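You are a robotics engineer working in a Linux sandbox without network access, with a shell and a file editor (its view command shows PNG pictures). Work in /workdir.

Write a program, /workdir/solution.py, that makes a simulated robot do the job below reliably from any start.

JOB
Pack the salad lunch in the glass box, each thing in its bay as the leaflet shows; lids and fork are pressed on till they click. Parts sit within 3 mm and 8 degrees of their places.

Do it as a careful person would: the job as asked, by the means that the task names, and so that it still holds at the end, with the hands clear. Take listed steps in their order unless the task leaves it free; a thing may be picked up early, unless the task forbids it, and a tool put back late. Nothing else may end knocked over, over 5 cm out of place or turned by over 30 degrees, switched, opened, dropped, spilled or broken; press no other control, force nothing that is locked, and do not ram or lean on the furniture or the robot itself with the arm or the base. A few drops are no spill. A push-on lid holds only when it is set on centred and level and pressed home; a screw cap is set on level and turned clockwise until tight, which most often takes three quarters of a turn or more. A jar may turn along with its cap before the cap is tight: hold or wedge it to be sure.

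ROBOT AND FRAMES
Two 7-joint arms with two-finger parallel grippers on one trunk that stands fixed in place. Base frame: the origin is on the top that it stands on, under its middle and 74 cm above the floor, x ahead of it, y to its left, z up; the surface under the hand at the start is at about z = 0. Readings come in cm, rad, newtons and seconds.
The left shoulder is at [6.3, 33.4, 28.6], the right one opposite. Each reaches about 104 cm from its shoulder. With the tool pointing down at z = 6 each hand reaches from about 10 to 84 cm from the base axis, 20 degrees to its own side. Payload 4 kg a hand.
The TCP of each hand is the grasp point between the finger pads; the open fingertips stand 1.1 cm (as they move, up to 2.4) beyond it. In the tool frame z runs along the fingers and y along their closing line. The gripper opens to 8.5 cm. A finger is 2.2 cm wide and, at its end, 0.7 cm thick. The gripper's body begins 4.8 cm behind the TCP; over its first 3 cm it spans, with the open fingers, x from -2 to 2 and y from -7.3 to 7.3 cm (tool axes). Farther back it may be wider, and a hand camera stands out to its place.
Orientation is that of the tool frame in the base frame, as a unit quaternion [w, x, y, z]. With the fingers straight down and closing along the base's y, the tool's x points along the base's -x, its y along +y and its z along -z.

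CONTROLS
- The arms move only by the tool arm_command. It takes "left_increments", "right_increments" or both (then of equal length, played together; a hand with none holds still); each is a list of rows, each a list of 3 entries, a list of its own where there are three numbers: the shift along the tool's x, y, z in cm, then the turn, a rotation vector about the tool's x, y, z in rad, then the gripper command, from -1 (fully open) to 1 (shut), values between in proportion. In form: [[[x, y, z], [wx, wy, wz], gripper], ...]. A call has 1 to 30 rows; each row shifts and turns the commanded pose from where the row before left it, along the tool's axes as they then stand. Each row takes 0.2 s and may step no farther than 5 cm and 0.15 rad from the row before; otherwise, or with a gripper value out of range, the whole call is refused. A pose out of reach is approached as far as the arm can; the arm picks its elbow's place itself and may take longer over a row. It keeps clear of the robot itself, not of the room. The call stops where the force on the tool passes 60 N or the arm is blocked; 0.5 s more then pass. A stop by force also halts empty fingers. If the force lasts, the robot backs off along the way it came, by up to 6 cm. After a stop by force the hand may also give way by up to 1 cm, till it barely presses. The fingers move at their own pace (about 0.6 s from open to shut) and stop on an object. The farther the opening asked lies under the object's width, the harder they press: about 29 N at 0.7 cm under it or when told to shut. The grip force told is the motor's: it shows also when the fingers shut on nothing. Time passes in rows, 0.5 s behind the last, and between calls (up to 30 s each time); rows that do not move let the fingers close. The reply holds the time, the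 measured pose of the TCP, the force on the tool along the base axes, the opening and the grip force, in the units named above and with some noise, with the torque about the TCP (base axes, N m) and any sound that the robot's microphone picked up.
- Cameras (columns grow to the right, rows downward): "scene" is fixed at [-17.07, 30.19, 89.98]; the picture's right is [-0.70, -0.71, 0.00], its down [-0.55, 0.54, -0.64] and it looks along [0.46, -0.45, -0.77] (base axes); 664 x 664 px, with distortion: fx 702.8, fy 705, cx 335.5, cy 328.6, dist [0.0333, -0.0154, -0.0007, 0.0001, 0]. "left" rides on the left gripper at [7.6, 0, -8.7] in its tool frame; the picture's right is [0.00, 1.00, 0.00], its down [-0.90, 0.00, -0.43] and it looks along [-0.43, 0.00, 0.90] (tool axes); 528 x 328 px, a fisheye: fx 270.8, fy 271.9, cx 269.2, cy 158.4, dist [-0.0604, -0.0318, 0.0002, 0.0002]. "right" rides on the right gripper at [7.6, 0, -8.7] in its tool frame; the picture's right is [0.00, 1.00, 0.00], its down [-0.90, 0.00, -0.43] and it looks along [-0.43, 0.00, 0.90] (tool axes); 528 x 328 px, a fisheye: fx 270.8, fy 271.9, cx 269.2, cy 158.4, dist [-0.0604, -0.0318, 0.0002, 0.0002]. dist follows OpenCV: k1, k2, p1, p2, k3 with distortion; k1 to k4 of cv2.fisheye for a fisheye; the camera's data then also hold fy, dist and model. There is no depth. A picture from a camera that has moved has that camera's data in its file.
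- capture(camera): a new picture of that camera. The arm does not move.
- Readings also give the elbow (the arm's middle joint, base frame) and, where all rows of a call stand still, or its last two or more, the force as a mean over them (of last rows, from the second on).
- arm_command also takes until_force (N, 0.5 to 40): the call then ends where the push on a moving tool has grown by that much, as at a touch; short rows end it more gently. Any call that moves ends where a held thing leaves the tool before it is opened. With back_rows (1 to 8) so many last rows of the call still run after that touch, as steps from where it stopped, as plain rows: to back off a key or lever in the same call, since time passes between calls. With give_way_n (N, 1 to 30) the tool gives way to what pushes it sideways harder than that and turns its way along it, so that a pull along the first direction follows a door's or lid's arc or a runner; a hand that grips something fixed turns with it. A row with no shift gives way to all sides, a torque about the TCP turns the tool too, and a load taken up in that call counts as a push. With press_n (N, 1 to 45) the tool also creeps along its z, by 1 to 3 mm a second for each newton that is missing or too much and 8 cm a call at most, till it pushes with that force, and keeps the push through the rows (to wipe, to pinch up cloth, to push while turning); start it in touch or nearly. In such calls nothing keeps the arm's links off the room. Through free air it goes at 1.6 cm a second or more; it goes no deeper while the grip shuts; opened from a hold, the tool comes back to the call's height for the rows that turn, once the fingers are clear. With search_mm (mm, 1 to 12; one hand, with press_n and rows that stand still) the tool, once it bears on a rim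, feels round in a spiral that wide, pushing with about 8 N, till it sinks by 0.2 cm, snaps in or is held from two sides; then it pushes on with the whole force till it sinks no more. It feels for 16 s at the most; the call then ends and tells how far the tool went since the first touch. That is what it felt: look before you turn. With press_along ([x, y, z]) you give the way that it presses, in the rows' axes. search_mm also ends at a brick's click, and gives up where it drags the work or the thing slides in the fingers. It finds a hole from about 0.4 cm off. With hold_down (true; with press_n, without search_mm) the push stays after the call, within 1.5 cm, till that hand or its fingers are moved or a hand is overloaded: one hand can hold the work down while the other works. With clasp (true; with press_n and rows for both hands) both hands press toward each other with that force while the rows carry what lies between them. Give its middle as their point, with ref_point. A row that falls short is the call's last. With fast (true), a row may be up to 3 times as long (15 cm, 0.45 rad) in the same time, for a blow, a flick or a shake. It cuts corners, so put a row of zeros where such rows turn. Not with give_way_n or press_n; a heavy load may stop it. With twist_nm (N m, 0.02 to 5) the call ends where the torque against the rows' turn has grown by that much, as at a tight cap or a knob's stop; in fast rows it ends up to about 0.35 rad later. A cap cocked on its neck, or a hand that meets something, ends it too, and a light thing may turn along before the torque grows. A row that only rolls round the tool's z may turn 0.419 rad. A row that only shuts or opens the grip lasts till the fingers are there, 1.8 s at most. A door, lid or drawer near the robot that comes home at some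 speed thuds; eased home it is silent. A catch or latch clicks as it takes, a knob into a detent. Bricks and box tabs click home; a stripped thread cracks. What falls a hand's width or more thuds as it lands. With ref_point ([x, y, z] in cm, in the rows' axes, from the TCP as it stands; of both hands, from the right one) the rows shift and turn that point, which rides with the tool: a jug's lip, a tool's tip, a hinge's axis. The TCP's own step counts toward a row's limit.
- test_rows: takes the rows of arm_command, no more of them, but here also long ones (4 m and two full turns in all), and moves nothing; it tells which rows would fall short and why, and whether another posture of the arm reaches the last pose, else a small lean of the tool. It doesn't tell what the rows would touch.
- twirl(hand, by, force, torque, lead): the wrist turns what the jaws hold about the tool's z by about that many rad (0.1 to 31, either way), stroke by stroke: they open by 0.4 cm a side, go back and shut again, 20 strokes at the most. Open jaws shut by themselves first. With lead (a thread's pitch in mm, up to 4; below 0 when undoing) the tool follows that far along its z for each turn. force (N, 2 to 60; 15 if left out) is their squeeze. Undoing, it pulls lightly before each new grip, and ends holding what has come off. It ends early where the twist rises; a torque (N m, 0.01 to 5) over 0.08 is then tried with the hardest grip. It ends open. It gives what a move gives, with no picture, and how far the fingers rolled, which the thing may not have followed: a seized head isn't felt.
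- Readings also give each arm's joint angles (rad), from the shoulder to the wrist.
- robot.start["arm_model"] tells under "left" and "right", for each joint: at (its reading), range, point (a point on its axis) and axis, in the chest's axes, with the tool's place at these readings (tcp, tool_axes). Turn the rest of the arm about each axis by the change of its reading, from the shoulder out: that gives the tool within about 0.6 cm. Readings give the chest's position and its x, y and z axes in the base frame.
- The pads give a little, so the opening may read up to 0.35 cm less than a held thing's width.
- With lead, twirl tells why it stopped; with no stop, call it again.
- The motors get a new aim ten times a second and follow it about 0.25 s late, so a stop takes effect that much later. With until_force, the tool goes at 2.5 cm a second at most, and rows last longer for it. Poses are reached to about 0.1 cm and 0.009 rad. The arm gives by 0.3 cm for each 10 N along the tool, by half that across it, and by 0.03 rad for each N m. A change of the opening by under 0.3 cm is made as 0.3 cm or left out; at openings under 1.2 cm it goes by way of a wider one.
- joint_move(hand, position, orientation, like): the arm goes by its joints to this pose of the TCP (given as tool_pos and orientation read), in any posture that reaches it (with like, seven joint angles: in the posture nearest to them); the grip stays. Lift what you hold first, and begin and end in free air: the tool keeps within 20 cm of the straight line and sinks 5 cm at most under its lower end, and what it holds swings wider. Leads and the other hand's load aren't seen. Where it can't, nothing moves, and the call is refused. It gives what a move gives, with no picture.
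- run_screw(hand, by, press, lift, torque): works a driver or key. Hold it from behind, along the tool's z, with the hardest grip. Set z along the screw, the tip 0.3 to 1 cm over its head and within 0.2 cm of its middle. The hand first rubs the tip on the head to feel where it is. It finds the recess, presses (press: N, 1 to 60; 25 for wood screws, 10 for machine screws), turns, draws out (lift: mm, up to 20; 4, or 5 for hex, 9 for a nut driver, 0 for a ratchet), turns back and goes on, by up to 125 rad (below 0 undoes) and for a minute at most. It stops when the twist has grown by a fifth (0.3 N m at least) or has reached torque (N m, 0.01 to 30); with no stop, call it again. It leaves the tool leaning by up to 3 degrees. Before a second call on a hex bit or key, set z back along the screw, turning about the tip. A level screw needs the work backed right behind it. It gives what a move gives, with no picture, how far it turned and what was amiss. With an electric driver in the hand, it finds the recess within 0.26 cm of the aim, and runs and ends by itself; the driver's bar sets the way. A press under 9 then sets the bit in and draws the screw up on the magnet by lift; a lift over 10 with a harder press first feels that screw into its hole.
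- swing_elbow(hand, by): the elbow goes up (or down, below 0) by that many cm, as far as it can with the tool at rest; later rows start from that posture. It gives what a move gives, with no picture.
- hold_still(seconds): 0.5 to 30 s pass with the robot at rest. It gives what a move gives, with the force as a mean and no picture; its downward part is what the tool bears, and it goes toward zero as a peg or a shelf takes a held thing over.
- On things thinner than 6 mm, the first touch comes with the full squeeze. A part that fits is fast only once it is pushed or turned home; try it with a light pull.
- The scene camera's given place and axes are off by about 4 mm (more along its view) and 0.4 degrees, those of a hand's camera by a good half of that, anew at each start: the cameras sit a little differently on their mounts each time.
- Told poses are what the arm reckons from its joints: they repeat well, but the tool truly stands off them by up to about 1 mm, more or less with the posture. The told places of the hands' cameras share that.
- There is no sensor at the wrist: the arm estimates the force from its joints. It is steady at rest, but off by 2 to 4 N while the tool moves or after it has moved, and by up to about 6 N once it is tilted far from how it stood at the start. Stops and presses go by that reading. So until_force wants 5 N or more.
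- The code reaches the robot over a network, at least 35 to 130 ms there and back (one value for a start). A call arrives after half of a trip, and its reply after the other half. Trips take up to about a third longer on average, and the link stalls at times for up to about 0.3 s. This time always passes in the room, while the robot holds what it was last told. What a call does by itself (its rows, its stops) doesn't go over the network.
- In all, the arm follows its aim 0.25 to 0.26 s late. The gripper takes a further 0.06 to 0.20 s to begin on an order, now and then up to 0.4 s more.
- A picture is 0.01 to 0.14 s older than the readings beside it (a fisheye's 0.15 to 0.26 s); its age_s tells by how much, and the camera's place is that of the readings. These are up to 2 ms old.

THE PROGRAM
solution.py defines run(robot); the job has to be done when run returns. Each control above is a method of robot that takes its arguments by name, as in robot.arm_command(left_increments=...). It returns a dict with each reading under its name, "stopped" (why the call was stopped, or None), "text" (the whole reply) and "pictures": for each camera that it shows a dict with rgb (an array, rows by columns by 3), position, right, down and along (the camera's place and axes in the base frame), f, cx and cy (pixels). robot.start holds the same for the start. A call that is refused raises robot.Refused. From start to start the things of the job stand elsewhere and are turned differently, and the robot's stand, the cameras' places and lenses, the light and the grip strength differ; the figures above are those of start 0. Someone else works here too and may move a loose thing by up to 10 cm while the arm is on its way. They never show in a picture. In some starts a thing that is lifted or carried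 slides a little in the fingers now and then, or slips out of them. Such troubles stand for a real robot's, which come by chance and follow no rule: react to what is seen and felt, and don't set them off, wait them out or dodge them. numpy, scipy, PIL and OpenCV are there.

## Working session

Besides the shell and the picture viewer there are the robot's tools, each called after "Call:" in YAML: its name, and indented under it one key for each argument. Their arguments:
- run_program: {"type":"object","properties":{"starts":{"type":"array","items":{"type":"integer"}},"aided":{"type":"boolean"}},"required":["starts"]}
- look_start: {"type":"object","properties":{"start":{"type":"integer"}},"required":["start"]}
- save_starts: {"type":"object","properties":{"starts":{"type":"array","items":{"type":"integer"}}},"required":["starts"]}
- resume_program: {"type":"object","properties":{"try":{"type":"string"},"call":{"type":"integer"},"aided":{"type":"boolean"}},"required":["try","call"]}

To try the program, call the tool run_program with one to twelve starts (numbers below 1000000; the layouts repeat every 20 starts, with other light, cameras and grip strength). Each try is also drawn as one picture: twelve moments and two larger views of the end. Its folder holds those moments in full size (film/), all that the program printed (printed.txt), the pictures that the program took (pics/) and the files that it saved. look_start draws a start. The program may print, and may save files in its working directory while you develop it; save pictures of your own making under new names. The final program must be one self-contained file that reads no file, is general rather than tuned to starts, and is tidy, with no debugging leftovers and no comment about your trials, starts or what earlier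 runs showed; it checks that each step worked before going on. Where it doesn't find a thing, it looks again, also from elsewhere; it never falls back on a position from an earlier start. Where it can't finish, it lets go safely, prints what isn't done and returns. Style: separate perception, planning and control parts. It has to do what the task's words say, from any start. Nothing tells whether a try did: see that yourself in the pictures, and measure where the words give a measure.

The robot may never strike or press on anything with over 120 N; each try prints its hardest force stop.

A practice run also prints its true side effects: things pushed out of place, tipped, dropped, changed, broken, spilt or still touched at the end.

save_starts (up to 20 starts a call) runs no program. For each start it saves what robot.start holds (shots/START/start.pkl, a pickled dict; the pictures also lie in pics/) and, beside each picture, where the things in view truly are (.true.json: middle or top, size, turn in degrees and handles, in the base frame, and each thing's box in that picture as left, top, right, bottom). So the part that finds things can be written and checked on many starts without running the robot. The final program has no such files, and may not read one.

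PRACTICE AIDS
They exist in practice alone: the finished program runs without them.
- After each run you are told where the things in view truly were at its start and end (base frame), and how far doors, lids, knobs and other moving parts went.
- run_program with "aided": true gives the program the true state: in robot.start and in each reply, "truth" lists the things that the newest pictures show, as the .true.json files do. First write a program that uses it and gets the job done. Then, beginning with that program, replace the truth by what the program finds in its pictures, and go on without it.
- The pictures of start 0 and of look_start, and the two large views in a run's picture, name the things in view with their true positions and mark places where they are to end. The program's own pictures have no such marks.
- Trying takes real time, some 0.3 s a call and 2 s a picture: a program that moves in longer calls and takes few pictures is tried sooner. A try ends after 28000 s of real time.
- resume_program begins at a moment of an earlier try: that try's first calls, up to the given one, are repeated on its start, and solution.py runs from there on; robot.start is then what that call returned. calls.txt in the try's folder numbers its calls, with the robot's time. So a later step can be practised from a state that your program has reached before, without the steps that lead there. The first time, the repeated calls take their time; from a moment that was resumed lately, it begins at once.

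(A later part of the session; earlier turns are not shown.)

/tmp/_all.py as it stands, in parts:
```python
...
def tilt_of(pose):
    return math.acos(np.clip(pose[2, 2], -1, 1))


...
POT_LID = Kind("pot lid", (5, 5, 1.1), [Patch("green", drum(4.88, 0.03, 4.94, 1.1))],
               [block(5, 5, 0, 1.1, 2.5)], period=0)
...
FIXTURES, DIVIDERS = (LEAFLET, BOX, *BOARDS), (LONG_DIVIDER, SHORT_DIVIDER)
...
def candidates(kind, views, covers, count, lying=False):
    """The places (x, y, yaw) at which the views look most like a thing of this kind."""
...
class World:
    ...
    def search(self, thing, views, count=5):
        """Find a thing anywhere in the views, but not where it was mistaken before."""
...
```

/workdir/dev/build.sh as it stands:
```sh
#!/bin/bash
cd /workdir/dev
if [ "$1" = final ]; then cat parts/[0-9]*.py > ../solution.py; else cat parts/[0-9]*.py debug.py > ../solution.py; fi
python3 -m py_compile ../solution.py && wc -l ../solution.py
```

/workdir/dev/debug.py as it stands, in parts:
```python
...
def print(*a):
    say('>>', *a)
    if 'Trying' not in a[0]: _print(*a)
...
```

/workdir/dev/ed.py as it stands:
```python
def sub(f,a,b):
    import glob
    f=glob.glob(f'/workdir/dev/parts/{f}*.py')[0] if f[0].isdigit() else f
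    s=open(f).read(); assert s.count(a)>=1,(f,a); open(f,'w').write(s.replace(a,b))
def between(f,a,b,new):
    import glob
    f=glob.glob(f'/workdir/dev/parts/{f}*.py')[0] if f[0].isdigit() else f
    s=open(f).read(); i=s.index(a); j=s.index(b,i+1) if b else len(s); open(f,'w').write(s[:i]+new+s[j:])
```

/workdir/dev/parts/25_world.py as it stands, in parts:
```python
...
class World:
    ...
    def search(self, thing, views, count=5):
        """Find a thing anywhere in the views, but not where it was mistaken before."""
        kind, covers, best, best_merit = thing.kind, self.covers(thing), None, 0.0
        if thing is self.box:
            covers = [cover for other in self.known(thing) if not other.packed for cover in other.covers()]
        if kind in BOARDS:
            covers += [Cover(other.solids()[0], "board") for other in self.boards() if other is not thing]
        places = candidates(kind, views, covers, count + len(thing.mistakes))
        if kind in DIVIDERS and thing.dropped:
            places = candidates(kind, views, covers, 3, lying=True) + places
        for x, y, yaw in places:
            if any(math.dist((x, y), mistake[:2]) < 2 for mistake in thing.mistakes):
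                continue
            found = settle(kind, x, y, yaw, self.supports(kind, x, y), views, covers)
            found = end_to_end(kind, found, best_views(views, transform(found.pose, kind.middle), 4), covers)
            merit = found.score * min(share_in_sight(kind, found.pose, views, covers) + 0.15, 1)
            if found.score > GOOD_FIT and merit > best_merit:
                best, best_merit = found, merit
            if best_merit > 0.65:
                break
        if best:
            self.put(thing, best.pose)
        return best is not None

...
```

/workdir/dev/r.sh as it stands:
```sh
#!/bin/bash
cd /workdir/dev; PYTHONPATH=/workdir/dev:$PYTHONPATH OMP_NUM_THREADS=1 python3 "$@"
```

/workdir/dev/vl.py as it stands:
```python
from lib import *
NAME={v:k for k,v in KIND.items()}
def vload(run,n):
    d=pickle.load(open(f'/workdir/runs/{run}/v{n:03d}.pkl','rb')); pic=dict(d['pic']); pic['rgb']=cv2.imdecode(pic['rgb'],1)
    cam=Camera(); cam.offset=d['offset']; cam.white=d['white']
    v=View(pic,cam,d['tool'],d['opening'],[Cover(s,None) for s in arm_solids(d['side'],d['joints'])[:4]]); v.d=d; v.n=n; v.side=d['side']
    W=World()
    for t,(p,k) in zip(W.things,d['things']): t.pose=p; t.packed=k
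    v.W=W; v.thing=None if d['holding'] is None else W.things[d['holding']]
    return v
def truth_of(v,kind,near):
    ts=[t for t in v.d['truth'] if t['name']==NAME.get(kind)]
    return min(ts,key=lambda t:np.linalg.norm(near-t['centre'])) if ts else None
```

```bash
cd /workdir/runs; grep -B7 -A6 "found no way" 028_start36/log.txt | cut -c1-150; sed -n 372,381p 028_start36/calls.txt | tr '\n' ';'; echo; grep -B4 -A12 "#458 >>" 028_start28/log.txt | cut -c1-150; cd ../dev; cat parts/23_search.py
```

```text
#340   grip True 4.29 24.7 last look 64 (0.56, 138) err [-0.07  0.03  0.  ] y0 t0/0
#346   follow glass box True [65] (0.56, 138) err [-0.01  0.03 -0.05] y1 t0/0
#349     touch [-0.04  0.02  0.57] z 4.71
#349   let go off [-0.04  0.02 -0.03] 4.29 24.7
#359 measure bacon pot True [66, 67] (0.74, 200) [18.47  5.63  2.4 ] err [-0.13  0.03  0.  ] y0 t0/0
#367 measure pot lid True [68, 69] (0.73, 94) [  8.07 -23.51   0.55] err [-0.03  0.09 -0.05] y0 t0/0
#367 plan pot lid left  w4.9 final cost 0.4+0.0+0.8 lean 8/8 open 6.9/5.6 4.3s
#379 >> Trying again, since a move was refused: it found no way there; nothing moved.
#390 measure pot lid True [70, 71] (0.77, 94) [  8.06 -23.5    0.55] err [-0.04  0.1  -0.05] y0 t0/0
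#390 plan pot lid right  w4.9 final cost 1.5+0.0+0.8 lean 32/32 open 6.9/5.6 5.3s
#398   grip True 4.93 24.7 last look 72 (0.59, 78) err [-0.08  0.02 -0.05] y0 t0/0
#404   follow glass box True [73] (0.46, 139) err [ 0.01 -0.06 -0.05] y1 t0/0
#407     touch [-0.01  0.04  0.72] z 6.08
#410   ! arm_command heard: snap
372 773.8 s joint_move;373 775.3 s joint_move;374 776.3 s joint_move;375 777.3 s joint_move;376 783.9 s joint_move;377 788.3 s joint_move;378 792.8 s joint_move;379 793.7 s arm_command;380 797.2 s joint_move;381 800.6 s joint_move;
#448 measure box lid True [81, 82] (0.91, 185) [ 42.5  -21.72   2.55] err [ 0.1  -0.12 -0.05] y0 t0/0
#448 plan box lid right  w2.4 final cost 0.0+0.0+0.0 lean 0/0 open 4.4/3.1 0.0s
#456   grip True 2.4 32.8 last look 83 (0.78, 52) err [ 0.08 -0.13 -0.05] y0 t0/0
#458   ! arm_command stopped in row 7 (right hand): the held thing left the tool; the commanded pose is now the measured one
#458 >> Trying again, since the arm stopped: stopped in row 7 (right hand): the held thing left the tool; the commanded pose is now the measured one.
#468 search box lid True [84, 85, 86] [ 42.44 -22.06   2.55] err [ 0.04 -0.06 -0.05] y0 t0/0
#475 measure box lid True [87, 88] (0.9, 194) [ 42.44 -22.04   2.55] err [ 0.04 -0.04 -0.05] y0 t0/0
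#475 plan box lid right  w2.4 final cost 0.0+0.0+0.0 lean 0/0 open 4.4/3.1 0.0s
#483   grip True 2.4 32.5 last look 89 (0.78, 52) err [ 0.02 -0.08 -0.05] y1 t0/0
#489   follow glass box True [90] (0.0, 0) err [ 0.01 -0.09 -0.05] y-0 t0/0
#492     touch [-0.01  0.06  0.67] z 9.45
#495   ! arm_command heard: snap
#495   press True [23.48 13.32  9.35]
#495   let go off [-0.02  0.12 -0.03] 2.4 33.0
#505 measure box lid True [91, 92] (0.8, 200) [23.54 13.25  7.1 ] err [ 0.04 -0.05 -0.  ] y-0 t0/0
#514 measure fork True [93, 94] (0.7, 222) [23.6  42.8   1.65] err [ 0.1   0.   -0.05] y0 t0/0
#514 plan fork right  w1.4 final cost 1.1+0.8+1.0 lean 16/16 open 3.4/2.1 0.4s


# =============================================================================================
# Perception: finding things
# =============================================================================================

CELL = 0.5
CELLS = np.stack(np.meshgrid(np.arange(-8, 62, CELL), np.arange(-66, 66, CELL), 0.0, indexing="ij"), -1)[:, :, 0]
IN_REACH = (np.linalg.norm(CELLS, axis=-1) < 72) & (abs(CELLS[..., 1]) < 58) & (CELLS[..., 0] > -5)
POT_DISC = cv2.getStructuringElement(cv2.MORPH_ELLIPSE, (13, 13))
GOOD_FIT, FAIR_FIT, POOR_FIT, WELL_SEEN = 0.42, 0.33, 0.25, 30
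STILL = np.array([0.15, 0.15, 1e-3, 1e-4, 1e-4, 0.015])
RESTING = np.array([3, 3, 1e-3, 1e-4, 1e-4, 0.5])
FALLEN = np.array([3, 3, 0.05, 1e-4, 1e-4, 0.5])
LOOSE = np.array([3, 3, 1.0, 0.35, 0.35, 0.5])


def marks_on_cells(view, material, cells):
    """How much each cell looks like a material. Pale things are small, bright or creamy spots."""
    layer = view.sample(view.layer(material), view.project(cells))
    if material != "pale":
        return layer[..., 3]
    brightness = np.log(layer[..., 0])
    creaminess = cv2.GaussianBlur(layer[..., 2] / layer[..., 0], (0, 0), 1)
    brighter, creamier = (cv2.morphologyEx(each, cv2.MORPH_TOPHAT, POT_DISC) for each in (brightness, creaminess))
    return layer[..., 3] * np.maximum(ramp(brighter, 0.05, 0.2), ramp(creamier, 0.03, 0.1))


def evidence(material, height, views, covers):
    """Per cell of the table: how much it looks like the material, and how well it has been seen."""
    cells, total, weight = CELLS + UP * height, np.zeros(CELLS.shape[:2]), np.zeros(CELLS.shape[:2])
    for view in views:
        steepness = unit(view.eye - cells)[..., 2]
        seen = view.shows(cells) & (steepness > 0.55)
        for cover in covers + view.covers:
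            seen[seen] = ~cover.solid.hides(view.eye, cells[seen], behind=True)
        weight += seen * steepness ** 6
        total += seen * steepness ** 6 * marks_on_cells(view, material, cells)
    return total / (weight + 1e-6), np.minimum(weight / 0.1, 1)


def stencil(marks, yaw):
    """A thing's marks as seen from above, and the band round them, both on cells."""
    radius = int(max(abs(mark[:, :2]).max() for mark in marks) * 1.45 / CELL) + 7
    inside = np.zeros((2 * radius + 1,) * 2, np.uint8)
    for mark in marks:
        cells = (mark @ about_z(yaw).T)[:, 1::-1] / CELL + radius
        cv2.fillConvexPoly(inside, cv2.convexHull(np.rint(cells * 16).astype(np.int32)), 1, shift=4)
    distance = cv2.distanceTransform(1 - inside, cv2.DIST_L2, 5) * CELL
    band = (distance > 1.2) & (distance < 2.6)
    return inside / inside.sum(), band / band.sum()


def candidates(kind, views, covers, count, lying=False):
    """The places (x, y, yaw) at which the views look most like a thing of this kind."""
    marks = [patch.corners for patch in kind.patches if patch.material == kind.material]
    height = np.vstack(marks)[:, 2].mean() + (0 if kind in FIXTURES else 0.6)
    if lying:
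        marks, height = [(kind.hull - kind.middle) @ kind.falls[0].T], 1.5
    likeness, seen = evidence(kind.material, height, views, covers)
    yaws = np.arange(0, kind.period, min(1.0 / kind.size[0], 0.3)) if kind.period else [0.0]
    if kind is LEAFLET:
        yaws = [yaw for yaw in yaws if math.sin(yaw) < -0.8]
    scores = np.array([cv2.filter2D(seen * (likeness - 0.2), -1, inside) - 1.2 * cv2.filter2D(seen * likeness, -1, band)
                       for inside, band in (stencil(marks, yaw) for yaw in yaws)])
    best, found = scores.max(0) * IN_REACH, []
    while len(found) < count and best.max() > 0.02:
        cell = np.unravel_index(best.argmax(), best.shape)
        found.append((*CELLS[cell][:2], yaws[scores[:, cell[0], cell[1]].argmax()]))
        best[np.linalg.norm(CELLS - CELLS[cell], axis=-1) < 3] = 0
    return found


def best_views(views, point, count):
    """The nearest and steepest of the views that show a point."""
    showing = [view for view in views if view.shows(point)]
    return sorted(showing, key=lambda view: np.linalg.norm(view.eye - point) / unit(view.eye - point)[2] ** 2)[:count]


def unexplained(view, material, covers):
    """Per pixel: 1 where it shows the material, -1 where not, and 0 where something known is."""
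    free = view.clear.copy()
    for cover in covers:
        corners = cover.solid.corners()
        if ((corners - view.eye) @ view.pose[:3, 2]).min() > 1:
            cv2.fillConvexPoly(free, cv2.convexHull(np.rint(view.project(corners)).astype(np.int32)), 0)
    return cv2.GaussianBlur((2 * view.layer(material)[..., 3] - 1) * free, (0, 0), 1.5)


def tumbled_poses(kind, x, y, floor, views, covers, count=6):
    """Poses, at any slant, in which a flat thing fills a patch of its colour. Found by hill climbing."""
    across = 1 + int(kind.size[2] > kind.size[1])
    spans, rng = np.eye(3)[[0, across]] * kind.size / 2, np.random.default_rng(0)
    grid = np.array(list(itertools.product(np.linspace(-1, 1, 7), (-1, 0, 1))))
    rim = np.array([(a, b) for a in np.linspace(-0.9, 0.9, 5) for b in (-1, 1)]
                   + [(a, b) for a in (-1, 1) for b in (-0.7, 0, 0.7)])
    halves = kind.size[[0, across]] / 2
    points = np.vstack([grid * (1 - 0.35 / halves), rim * (1 + (abs(rim) == 1) * 0.7 / halves)]) @ spans
    weights = np.r_[np.full(len(grid), 1 / len(grid)), np.full(len(rim), -0.7 / len(rim))]
    maps = [unexplained(view, kind.material, covers) for view in views]

    def merits(places, turns):
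        placed = places[:, None] + points @ turns.as_matrix().transpose(0, 2, 1)
        sunk = np.maximum(floor - 0.2 - placed[:, :len(grid), 2].min(1), 0)
        return sum(view.sample(each, view.project(placed)) @ weights for view, each in zip(views, maps)) / len(views) - sunk

    number, kept, brood = 4000, 48, 16
    places = (x, y, floor) + rng.uniform((-3, -3, 0), (3, 3, 2 + kind.size[0] / 4), (number, 3))
    rolls = rng.uniform(-math.pi / 2, math.pi / 2, number) if across == 2 else rng.normal(0, 0.25, number)
    turns = Rotation.from_euler("xyz", np.c_[rolls, rng.normal(0, 0.25, number), rng.uniform(0, math.pi, number)])
    best = np.argsort(-merits(places, turns))[:kept]
    for stride in np.geomspace(0.9, 0.15, 12):
        steps = rng.normal(0, stride, (kept * brood, 6)) * (np.arange(kept * brood) % brood > 0)[:, None]
        best = np.repeat(best, brood)
        places, turns = places[best] + steps[:, :3], turns[best] * Rotation.from_rotvec(steps[:, 3:] / (3, halves[0], halves[0]))
        scores = merits(places, turns)
        best = np.arange(kept) * brood + scores.reshape(kept, brood).argmax(1)
    return [frame(places[index], turns[index].as_matrix()) @ frame(-kind.middle)
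            for index in best[np.argsort(-scores[best])][:count]]


def settle(kind, x, y, yaw, supports, views, covers):
    """The best fit near a place, out of all the ways in which the thing may lie there."""
    views = best_views(views, np.array([x, y, 2.0]), 4)
    if not views:
        return Fit(level(x, y, 0, yaw), 0.0, 0)
    covers = covers_near(covers, kind, level(x, y, 0), views)

    def best(starts, spread):
        spread = spread * (1, 1, 1, 0.02 if kind is FORK else 1, 1, 1)
        for keep in (3, 1):
            fits = sorted((fit(kind, pose, views, covers, spread) for pose in starts), key=lambda found: -found.score)
            starts = [found.pose for found in fits[:keep]]
        return fits[0]

    flat = best([kind.resting(x, y, z, about_z(yaw + turn)) for z in supports for turn in kind.turns], RESTING)
    if kind in FIXTURES:
        return flat
    options, floor, large = [(flat, 0.0)], min(supports), kind.size[0] > 8
    if flat.score < 0.85:
        if large:
            starts = tumbled_poses(kind, x, y, floor, views, covers) if flat.score < 0.65 else []
        else:
            leans = [rotation((0.35, 0.7)[way % 2] * about_z(way * 36 * DEG)[:, 0]) for way in range(10)]
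            starts = [kind.resting(x, y, floor, lean @ about_z(yaw + turn)) for lean in leans for turn in kind.turns[:4]]
        tilted = best([flat.pose, *starts], LOOSE)
        tilted = best([tilted.pose @ level(0, 0, 0, turn) for turn in kind.turns], LOOSE)
        marked = len(supports) > 1 and tilt_of(tilted.pose) * kind.size[0] > 0.65
        options.append((tilted, -0.04 if marked or has_fallen(tilted.pose) else -0.15))
        if large:
            (x, y, _), yaw = transform(tilted.pose, kind.middle), yaw_of(tilted.pose)
    if flat.score < 0.7 and kind.falls:
        starts = [kind.resting(x, y, z, about_z(yaw + turn * DEG) @ fall) for fall in kind.falls
                  for z in supports for turn in range(0, 1 if large else 360, 30)]
        fallen = best(starts, FALLEN)
        options.append((fallen, 0.0 if large else -0.05))
        if not large and fallen.score > POOR_FIT:
            options.append((best([fallen.pose], LOOSE), -0.2))

    def merit(option):
        sunk = transform(option[0].pose, kind.hull)[:, 2].min() < floor - 0.35
        return option[0].score + (-0.3 if sunk else option[1])

    return max(options, key=merit)[0]


def refit(kind, pose, views, covers, spread, reaches, riders=()):
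    """A fit near a pose that is well known. The ends of a divider show too little to move it by."""
    return fit(kind, pose, views, covers, np.r_[0.01, spread[1:]] if kind in DIVIDERS else spread, reaches, riders)


def end_to_end(kind, found, views, covers):
    """The sides of a slender thing hardly tell where it ends, so it is tried at steps along them."""
    if kind.size[0] < 6 * kind.size[1]:
        return found
    starts = [found.pose @ level(shift, 0, 0) for shift in (-1.8, -0.9, 0.9, 1.8)]
    others = [fit(kind, pose, views, covers, RESTING * (1, 1, 1, 1, 1, 0.1)) for pose in starts]
    return max([found] + others, key=lambda each: each.score)


def taper(pose, view):
    """By how much the radius of a lying pot grows with each cm along its axis, going by its sides."""
    middle, axis = transform(pose, BACON.middle), pose[:3, 2]
    across = unit(np.cross(axis, view.eye - middle))
    along, slopes = np.linspace(-1.3, 1.3, 27), np.linspace(-0.2, 0.2, 21)
    radii = np.arange(1.65, 2.45, 0.035)[:, None] + slopes[:, None, None] * along
    found = []
    for side in (-1, 1):
        pixels = view.project(middle + along[:, None] * axis + side * radii[..., None] * across)
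        lines = np.array([view.sample(view.layer("glass"), each).mean(1)[:, :3] for each in pixels])
        found.append(slopes[((lines[:, 2:] - lines[:, :-2]) ** 2).sum((1, 2)).argmax()])
    return np.mean(found)


def mottle(view, points):
    """How much the brightness varies along rows of points, as a share of itself."""
    brightness = view.sample(view.layer("glass"), view.project(points))[..., 0]
    return float(np.median(brightness.std(1) / brightness.mean(1)))


def rib_at_bottom(pose, views):
    """The long divider's rib starts at its top edge and stops short of the other one."""
    votes = []
    for view in views:
        facing = unit(view.eye - transform(pose, LONG_DIVIDER.middle)) @ pose[:3, 1]
        top, bottom = (mottle(view, transform(pose, [[(x, math.copysign(0.3, facing), z) for x in np.linspace(-1, 1, 25)]
                                                     for z in heights])) for heights in ((3.9, 4.1, 4.3), (0.5, 0.7, 0.9)))
        votes.append(facing ** 2 * (bottom - top))
    return sum(votes) > 0


def hollow_on_top(pose, views):
    """The top of a pot lid is plain; its underside shows a rim."""
    spokes = np.stack([oval_outline(width, width, 1.1, steps=24) for width in np.linspace(2.6, 4.3, 12)], 1)
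    return np.mean([mottle(view, transform(pose, spokes)) for view in views]) > 0.06


def right_way_round(kind, pose, views):
    """Settle what the outline leaves open about how a thing lies."""
    views = [view for view in views if view.shows(transform(pose, kind.middle))]
    flipped = kind.turned(pose, about_x(math.pi))
    if kind is LETTUCE:
        rim, core = (transform(pose, oval_outline(2.6, 0.8, 3.8, steps=12) + (0, y, 0)) for y in (1.2, -1.0))
        if sum(view.hue_at(rim) - view.hue_at(core) for view in views) < 0:
            return pose @ level(0, 0, 0, math.pi)
    if kind in POTS and has_fallen(pose) and sum(np.clip(taper(pose, view), -0.06, 0.06) for view in views) < 0:
        middle = transform(pose, kind.middle)
        return fit(kind, frame(middle) @ level(0, 0, 0, math.pi) @ frame(-middle) @ pose, views, [], FALLEN).pose
    if kind is SHORT_DIVIDER and pose[2, 2] < 0:
        return flipped
    if kind is LONG_DIVIDER and tilt_of(pose) > 8 * DEG and rib_at_bottom(pose, views):
        return flipped
    if kind is POT_LID and hollow_on_top(pose, views):
        return flipped
    return pose


def share_in_sight(kind, pose, views, covers):
    """How much of a thing's outline is not hidden behind others."""
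    views = best_views(views, transform(pose, kind.middle), 4)
    seen, whole = (fit(kind, pose, views, each, STILL, (2,)).count for each in (covers, []))
    return seen / max(whole, 1)


def centred(kind, held, planned):
    """How a thing sits in the tool frame once the pads have squared it up between them."""
    middle = transform(held, kind.middle)
    pitch = rotation_vector(held[:3, :3] @ planned[:3, :3].T)[1]
    axes = about_y(pitch) @ planned[:3, :3]
    return frame(middle * (1, 0, 1) - axes @ kind.middle, axes)
```

```bash
cd /workdir/dev; cat parts/22_fit.py parts/20_views.py
```

```text
# =============================================================================================
# Perception: fitting a thing's outline to the edges in pictures
# =============================================================================================

PROFILE_STEP = 0.5
Edges = namedtuple("Edges", "points slopes offsets strengths")
Fit = namedtuple("Fit", "pose score count")
Cover = namedtuple("Cover", "solid material")
Rider = namedtuple("Rider", "kind place covers")


def outline(patch, pose, view):
    """Points round a patch as a view sees it, each with its pixel and the outward direction there."""
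    camera, corners = view.pose, transform(pose, patch.corners)
    local = (corners - camera[:3, 3]) @ camera[:3, :3]
    turned_away = patch.facing and patch.facing * unit(camera[:3, 3] - corners[0]) @ pose[:3, 2] < 0.2
    if turned_away or local[:, 2].min() < 1:
        return None
    order = cv2.convexHull((local[:, :2] / local[:, 2:]).astype(np.float32), returnPoints=False)[:, 0]
    ring = corners[np.append(order, order[0])]
    lengths = np.linalg.norm(np.diff(view.project(ring), axis=0), axis=1)
    shares = np.r_[0, np.cumsum(lengths ** 0.8)]
    count = int(np.clip(lengths.sum() / 3.5, 16, 100))
    at = np.interp((np.arange(count) + 0.5) / count * shares[-1], shares, np.arange(len(ring)))
    index = at.astype(int)
    along = ring[index + 1] - ring[index]
    points = ring[index] + (at - index)[:, None] * along
    pixels, *moved = view.project(points + 0.01 * np.vstack([np.zeros(3), np.eye(3)])[:, None])
    jacobian = (np.stack(moved, -1) - pixels[..., None]) / 0.01
    tangents = unit(np.einsum("nij,nj->ni", jacobian, unit(along)))
    normals = np.c_[tangents[:, 1], -tangents[:, 0]]
    return points, pixels, normals, np.einsum("ni,nij->nj", normals, jacobian)


def find_edges(patch, pose, view, covers, reach):
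    """For the points in sight on a patch's outline, the best edge within so many pixels."""
    found = outline(patch, pose, view)
    if found is None:
        return None
    visible, eye = view.shows(found[0]), view.eye
    for cover in covers + view.covers:
        visible &= ~cover.solid.hides(eye, found[0], behind=cover.material == patch.material)
    if not visible.any():
        return None
    points, pixels, normals, slopes = (values[visible] for values in found)
    steps = np.arange(-reach - 2, reach + 2.1, PROFILE_STEP)
    profiles = view.sample(view.layer(patch.material), pixels[:, None] + steps[:, None] * normals[:, None])
    change = np.linalg.norm(profiles[:, 5:-3, :3] - profiles[:, 3:-5, :3], axis=-1)
    contrast = change / (profiles[:, :, 0].mean(1, keepdims=True) + 10)
    inside, outside = profiles[:, :-8, 3], profiles[:, 8:, 3]
    if patch.material in ("pale", "glass"):
        gate = inside
    else:
        gate = ramp(np.maximum(inside, profiles[:, 2:-6, 3]) - outside, 0.08, 0.4)
    steps, rows = steps[4:-4], np.arange(len(points))
    peaks = (change[:, 1:-1] >= change[:, :-2]) & (change[:, 1:-1] >= change[:, 2:])
    strength = (ramp(contrast, 0.012, 0.05) * gate)[:, 1:-1] * peaks
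    merit = strength * np.sqrt(contrast[:, 1:-1]) * np.exp(-0.7 * (steps[1:-1] / reach) ** 2)
    best = merit.argmax(1)
    before, peak, after = (change[rows, best + k] for k in range(3))
    fine = np.clip(0.5 * (before - after) / (before - 2 * peak + after - 1e-9), -1, 1)
    return Edges(points, slopes, steps[best + 1] + fine * PROFILE_STEP, strength[rows, best])


def edges_of(kind, pose, view, covers, reach):
    found = [find_edges(patch, pose, view, covers, reach) for patch in kind.patches_at(pose)]
    return [edges for edges in found if edges is not None]


def sensitivity(edges, pivot):
    """How many pixels each edge point moves for a small shift and turn in the pivot's axes."""
    turning = np.cross(edges.points - pivot[:3, 3], edges.slopes)
    return np.hstack([edges.slopes @ pivot[:3, :3], turning @ pivot[:3, :3]])


def robust_step(matrix, offsets, strengths, so_far, spread, reach):
    """The step that best meets the edges, ignoring stray ones, while the sum keeps near the spread."""
    prior, step = np.diag((0.6 / np.asarray(spread)) ** 2), np.zeros(len(so_far))
    for scale in np.array([4.0, 2.0, 1.0, 1.0]) * max(0.5, reach / 5):
        weighted = matrix.T * (strengths / (1 + ((matrix @ step - offsets) / scale) ** 2))
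        step = np.linalg.solve(weighted @ matrix + prior, weighted @ offsets - prior @ so_far)
    return step


def covers_near(covers, kind, pose, views):
    """The covers that lie near a line of sight to a thing."""
    middle, radius = transform(pose, kind.middle), np.linalg.norm(kind.size) / 2 + 4
    sight = np.vstack([middle + np.arange(-9, 40, 3)[:, None] * unit(view.eye - middle) for view in views])
    return [cover for cover in covers if cover.solid.distance(sight).min() < radius]


def fit(kind, pose, views, covers, spread, reaches=(7, 5, 3, 2, 2), riders=()):
    """Move a thing, and the riders that are fast to it, onto their edges.

    The spread tells how far it may go and turn, along its length, across it and upward.
    """
    pivot = frame(transform(pose, kind.middle), about_z(yaw_of(pose)))
    relative, total = inverse(pivot) @ pose, np.zeros(6)
    parts = [Rider(kind, np.eye(4), covers), *riders]
    for reach in reaches:
        found = [edges for view in views for part in parts
                 for edges in edges_of(part.kind, pose @ part.place, view, part.covers, reach)]
        if not found:
            return Fit(pose, 0.0, 0)
        edges = Edges(*map(np.concatenate, zip(*found)))
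        matrix = sensitivity(edges, frame(transform(pivot, total[:3]), pivot[:3, :3]))
        step = robust_step(matrix, edges.offsets, edges.strengths, total, spread, reach)
        total += step
        pose = nudged(pivot, total) @ relative
    met = edges.strengths * np.exp(-((matrix @ step - edges.offsets) / 1.1) ** 2)
    return Fit(pose, float(met.sum() / (len(met) + 12)), len(met))


def calibrate(camera, box_pose, views, covers):
    """Find how a camera sits on its mount from views all round the box. Returns the box's fit."""
    pivot, total = box_pose, np.zeros(12)
    spread = np.r_[2, 2, 1e-3, 1e-4, 1e-4, 0.1, [0.25] * 3, [0.004] * 3]
    for reach in (9, 7, 5, 3, 2, 2):
        box_pose, camera.offset = nudged(pivot, total[:6]), total[6:].copy()
        found = [(edges, view) for view in views for edges in edges_of(BOX, box_pose, view, covers, reach)]
        matrix = np.vstack([np.hstack([sensitivity(edges, box_pose), -sensitivity(edges, view.pose)])
                            for edges, view in found])
        edges = Edges(*map(np.concatenate, zip(*(edges for edges, _ in found))))
        total += robust_step(matrix, edges.offsets, edges.strengths, total, spread, reach)
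    camera.offset = total[6:].copy()
    return fit(BOX, nudged(pivot, total[:6]), views, covers, spread[:6], (2,))


# =============================================================================================
# Perception: pictures and colours
# =============================================================================================

DARK_LEVEL = 5

# How much a pixel looks like each material. The measures are logarithms of colour ratios, taken
# against the table top: green to red, green to blue, and a hue that shadows leave unchanged.
MATERIALS = {
    "green": lambda gr, gb, hue: ramp(hue, 0.24, 0.48) * ramp(gr, 0.10, 0.22),
    "leaf": lambda gr, gb, hue: ramp(gb + 0.5 * gr, 0.2, 0.65) * ramp(gr, -0.06, 0.04),
    "board": lambda gr, gb, hue: ramp(hue, 0.06, 0.17),
    "yolk": lambda gr, gb, hue: ramp(gb, 0.25, 0.8) * ramp(-gr, -0.02, 0.08) * ramp(hue, -0.08, 0.06),
    "red": lambda gr, gb, hue: ramp(-hue, 0.04, 0.22),
    "pale": lambda gr, gb, hue: ramp(-abs(hue - 0.02), -0.17, -0.08),
    "glass": lambda gr, gb, hue: np.ones_like(hue),
}


class Camera:
    """What has been learnt about a hand's camera: how it sits on its mount and what white is."""

    def __init__(self):
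        self.offset = np.zeros(6)
        self.white = np.ones(3, np.float32)

    def balance(self, views):
        """Take the bare table top, which fills most of these views, as white."""
        x, y = np.meshgrid(np.arange(4, 50.0), np.arange(-55, 56.0))
        table = np.stack([x, y, 0 * x], -1).reshape(-1, 3)
        colours = np.vstack([view.sample(view.smooth, view.project(table[view.shows(table)])[None])[0]
                             for view in views]) + DARK_LEVEL
        colours = colours[(colours.max(1) < 250) & (colours.min(1) > 40)]
        ratios = np.log(colours / colours[:, 1:2])
        typical = np.median(ratios, 0)
        for width in (0.12, 0.08, 0.05):
            typical = np.median(ratios[abs(ratios - typical).max(1) < width], 0)
        self.white = np.exp(typical).astype(np.float32)


class View:
    """One picture of a hand's fisheye camera."""

    def __init__(self, picture, camera, tool, opening, covers=()):
        self.covers = list(covers)
        self.rgb, self.camera, self.tool, self.opening = picture["rgb"], camera, tool, opening
        u, _, vt = np.linalg.svd(np.array([picture[axis] for axis in ("right", "down", "along")]).T)
        self.told = frame(picture["position"], u @ vt)
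        self.focal = np.array([picture["f"], picture["fy"]])
        self.centre = np.array([picture["cx"], picture["cy"]]) - 0.5
        self.lens = np.r_[np.asarray(picture["dist"])[3::-1], 1.0]
        self.smooth = cv2.GaussianBlur(self.rgb.astype(np.float32), (0, 0), 0.7)
        self.layers = {}
        self.clear = self.clear_of_hand()

    @property
    def pose(self):
        return nudged(self.told, self.camera.offset)

    @property
    def eye(self):
        return self.pose[:3, 3]

    def project(self, points):
        """The pixels of points in the base frame."""
        pose = self.pose
        local = (points - pose[:3, 3]) @ pose[:3, :3]
        radius = np.hypot(local[..., 0], local[..., 1]) + 1e-9
        angle = np.minimum(np.arctan2(radius, local[..., 2]), 1.25)
        bent = angle * np.polyval(self.lens, angle ** 2)
        return local[..., :2] * (bent / radius)[..., None] * self.focal + self.centre

    def clear_of_hand(self):
        """The pixels that the lens covers and the gripper leaves free."""
        rows, columns = self.rgb.shape[:2]
        mask = np.zeros((rows, columns), np.uint8)
        cv2.circle(mask, np.rint(self.centre).astype(int), int(0.88 * self.focal[0]), 1, -1)
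        mask[:3], mask[-3:] = 0, 0
        for part in gripper_parts(self.opening):
            outline = cv2.convexHull(np.rint(self.project(transform(self.tool, part))).astype(np.int32))
            cv2.fillConvexPoly(mask, outline, 0)
            cv2.polylines(mask, [outline], True, 0, 5)
        return mask

    @staticmethod
    def sample(image, pixels):
        pixels = pixels.astype(np.float32)
        return cv2.remap(image, pixels[..., 0], pixels[..., 1], cv2.INTER_LINEAR,
                         borderMode=cv2.BORDER_REPLICATE)

    def shows(self, points):
        """Which points fall on clear pixels."""
        pixels = np.rint(self.project(points)).astype(int)
        rows, columns = self.clear.shape
        return self.clear[pixels[..., 1].clip(0, rows - 1), pixels[..., 0].clip(0, columns - 1)] > 0

    def hue_at(self, points):
        colour = self.sample(self.smooth, self.project(points)[None])[0].mean(0)
        red, green, blue = (colour + DARK_LEVEL) / self.camera.white
        return math.log(green / red) + 0.38 * math.log(green / blue)

    def layer(self, material):
        """Per pixel: brightness, two colour differences, and the likeness to a material."""
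        if material not in self.layers:
            red, green, blue = cv2.split((self.smooth + DARK_LEVEL) / self.camera.white)
            gr, gb = (cv2.GaussianBlur(np.log(green / other), (0, 0), 0.6) for other in (red, blue))
            likeness = MATERIALS[material](gr, gb, gr + 0.38 * gb)
            self.layers[material] = cv2.merge([(red + 2 * green + blue) / 4, 2 * (green - red),
                                               0.8 * (green - blue), likeness.astype(np.float32)])
        return self.layers[material]
```

```bash
cd /workdir/dev; cat > /tmp/e.py <<'E'
from ed import *
sub('25','''        if kind in DIVIDERS and thing.dropped:
            places = candidates(kind, views, covers, 3, lying=True) + places
''','''        if thing.dropped:
            alike = [cover for cover in covers if cover.material in (None, kind.material)]
            places = candidates(kind, views, alike, 3, lying=kind in DIVIDERS) + places
''')
sub('25','''        """Find a thing anywhere in the views, but not where it was mistaken before."""
''','''        """Find a thing anywhere in the views, but not where it was mistaken before.

        One that has been dropped may lie on top of others.
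        """
''')
E
python3 - < /tmp/e.py; ./build.sh; cat > t24.py <<'E'
from vl import *
V=[vload('028_start23',n) for n in range(68,77)]
for v in V: print(v.n,v.d['caller'],v.side)
W=V[1].W; th=[t for t in W.things if t.kind is POT_LID and t.pose is None][0]; th.dropped=True
for vs in (V[1:4],V[0:3]):
    th.pose=None; r=W.search(th,vs); print(r, r and (th.middle,tilt_of(th.pose)))
E
./r.sh t24.py
```

```text
2258 ../solution.py
68 ['carry', 'set_down', 'check_hold'] right
69 ['advance', 'find', 'survey'] right
70 ['advance', 'find', 'survey'] right
71 ['advance', 'find', 'survey'] right
72 ['advance', 'find', 'survey'] right
73 ['advance', 'find', 'survey'] left
74 ['advance', 'find', 'survey'] left
75 ['advance', 'find', 'survey'] left
76 ['advance', 'find', 'survey'] left
True (array([22.88 ,  5.734,  3.9  ]), 5.491234592404517e-07)
False False
```

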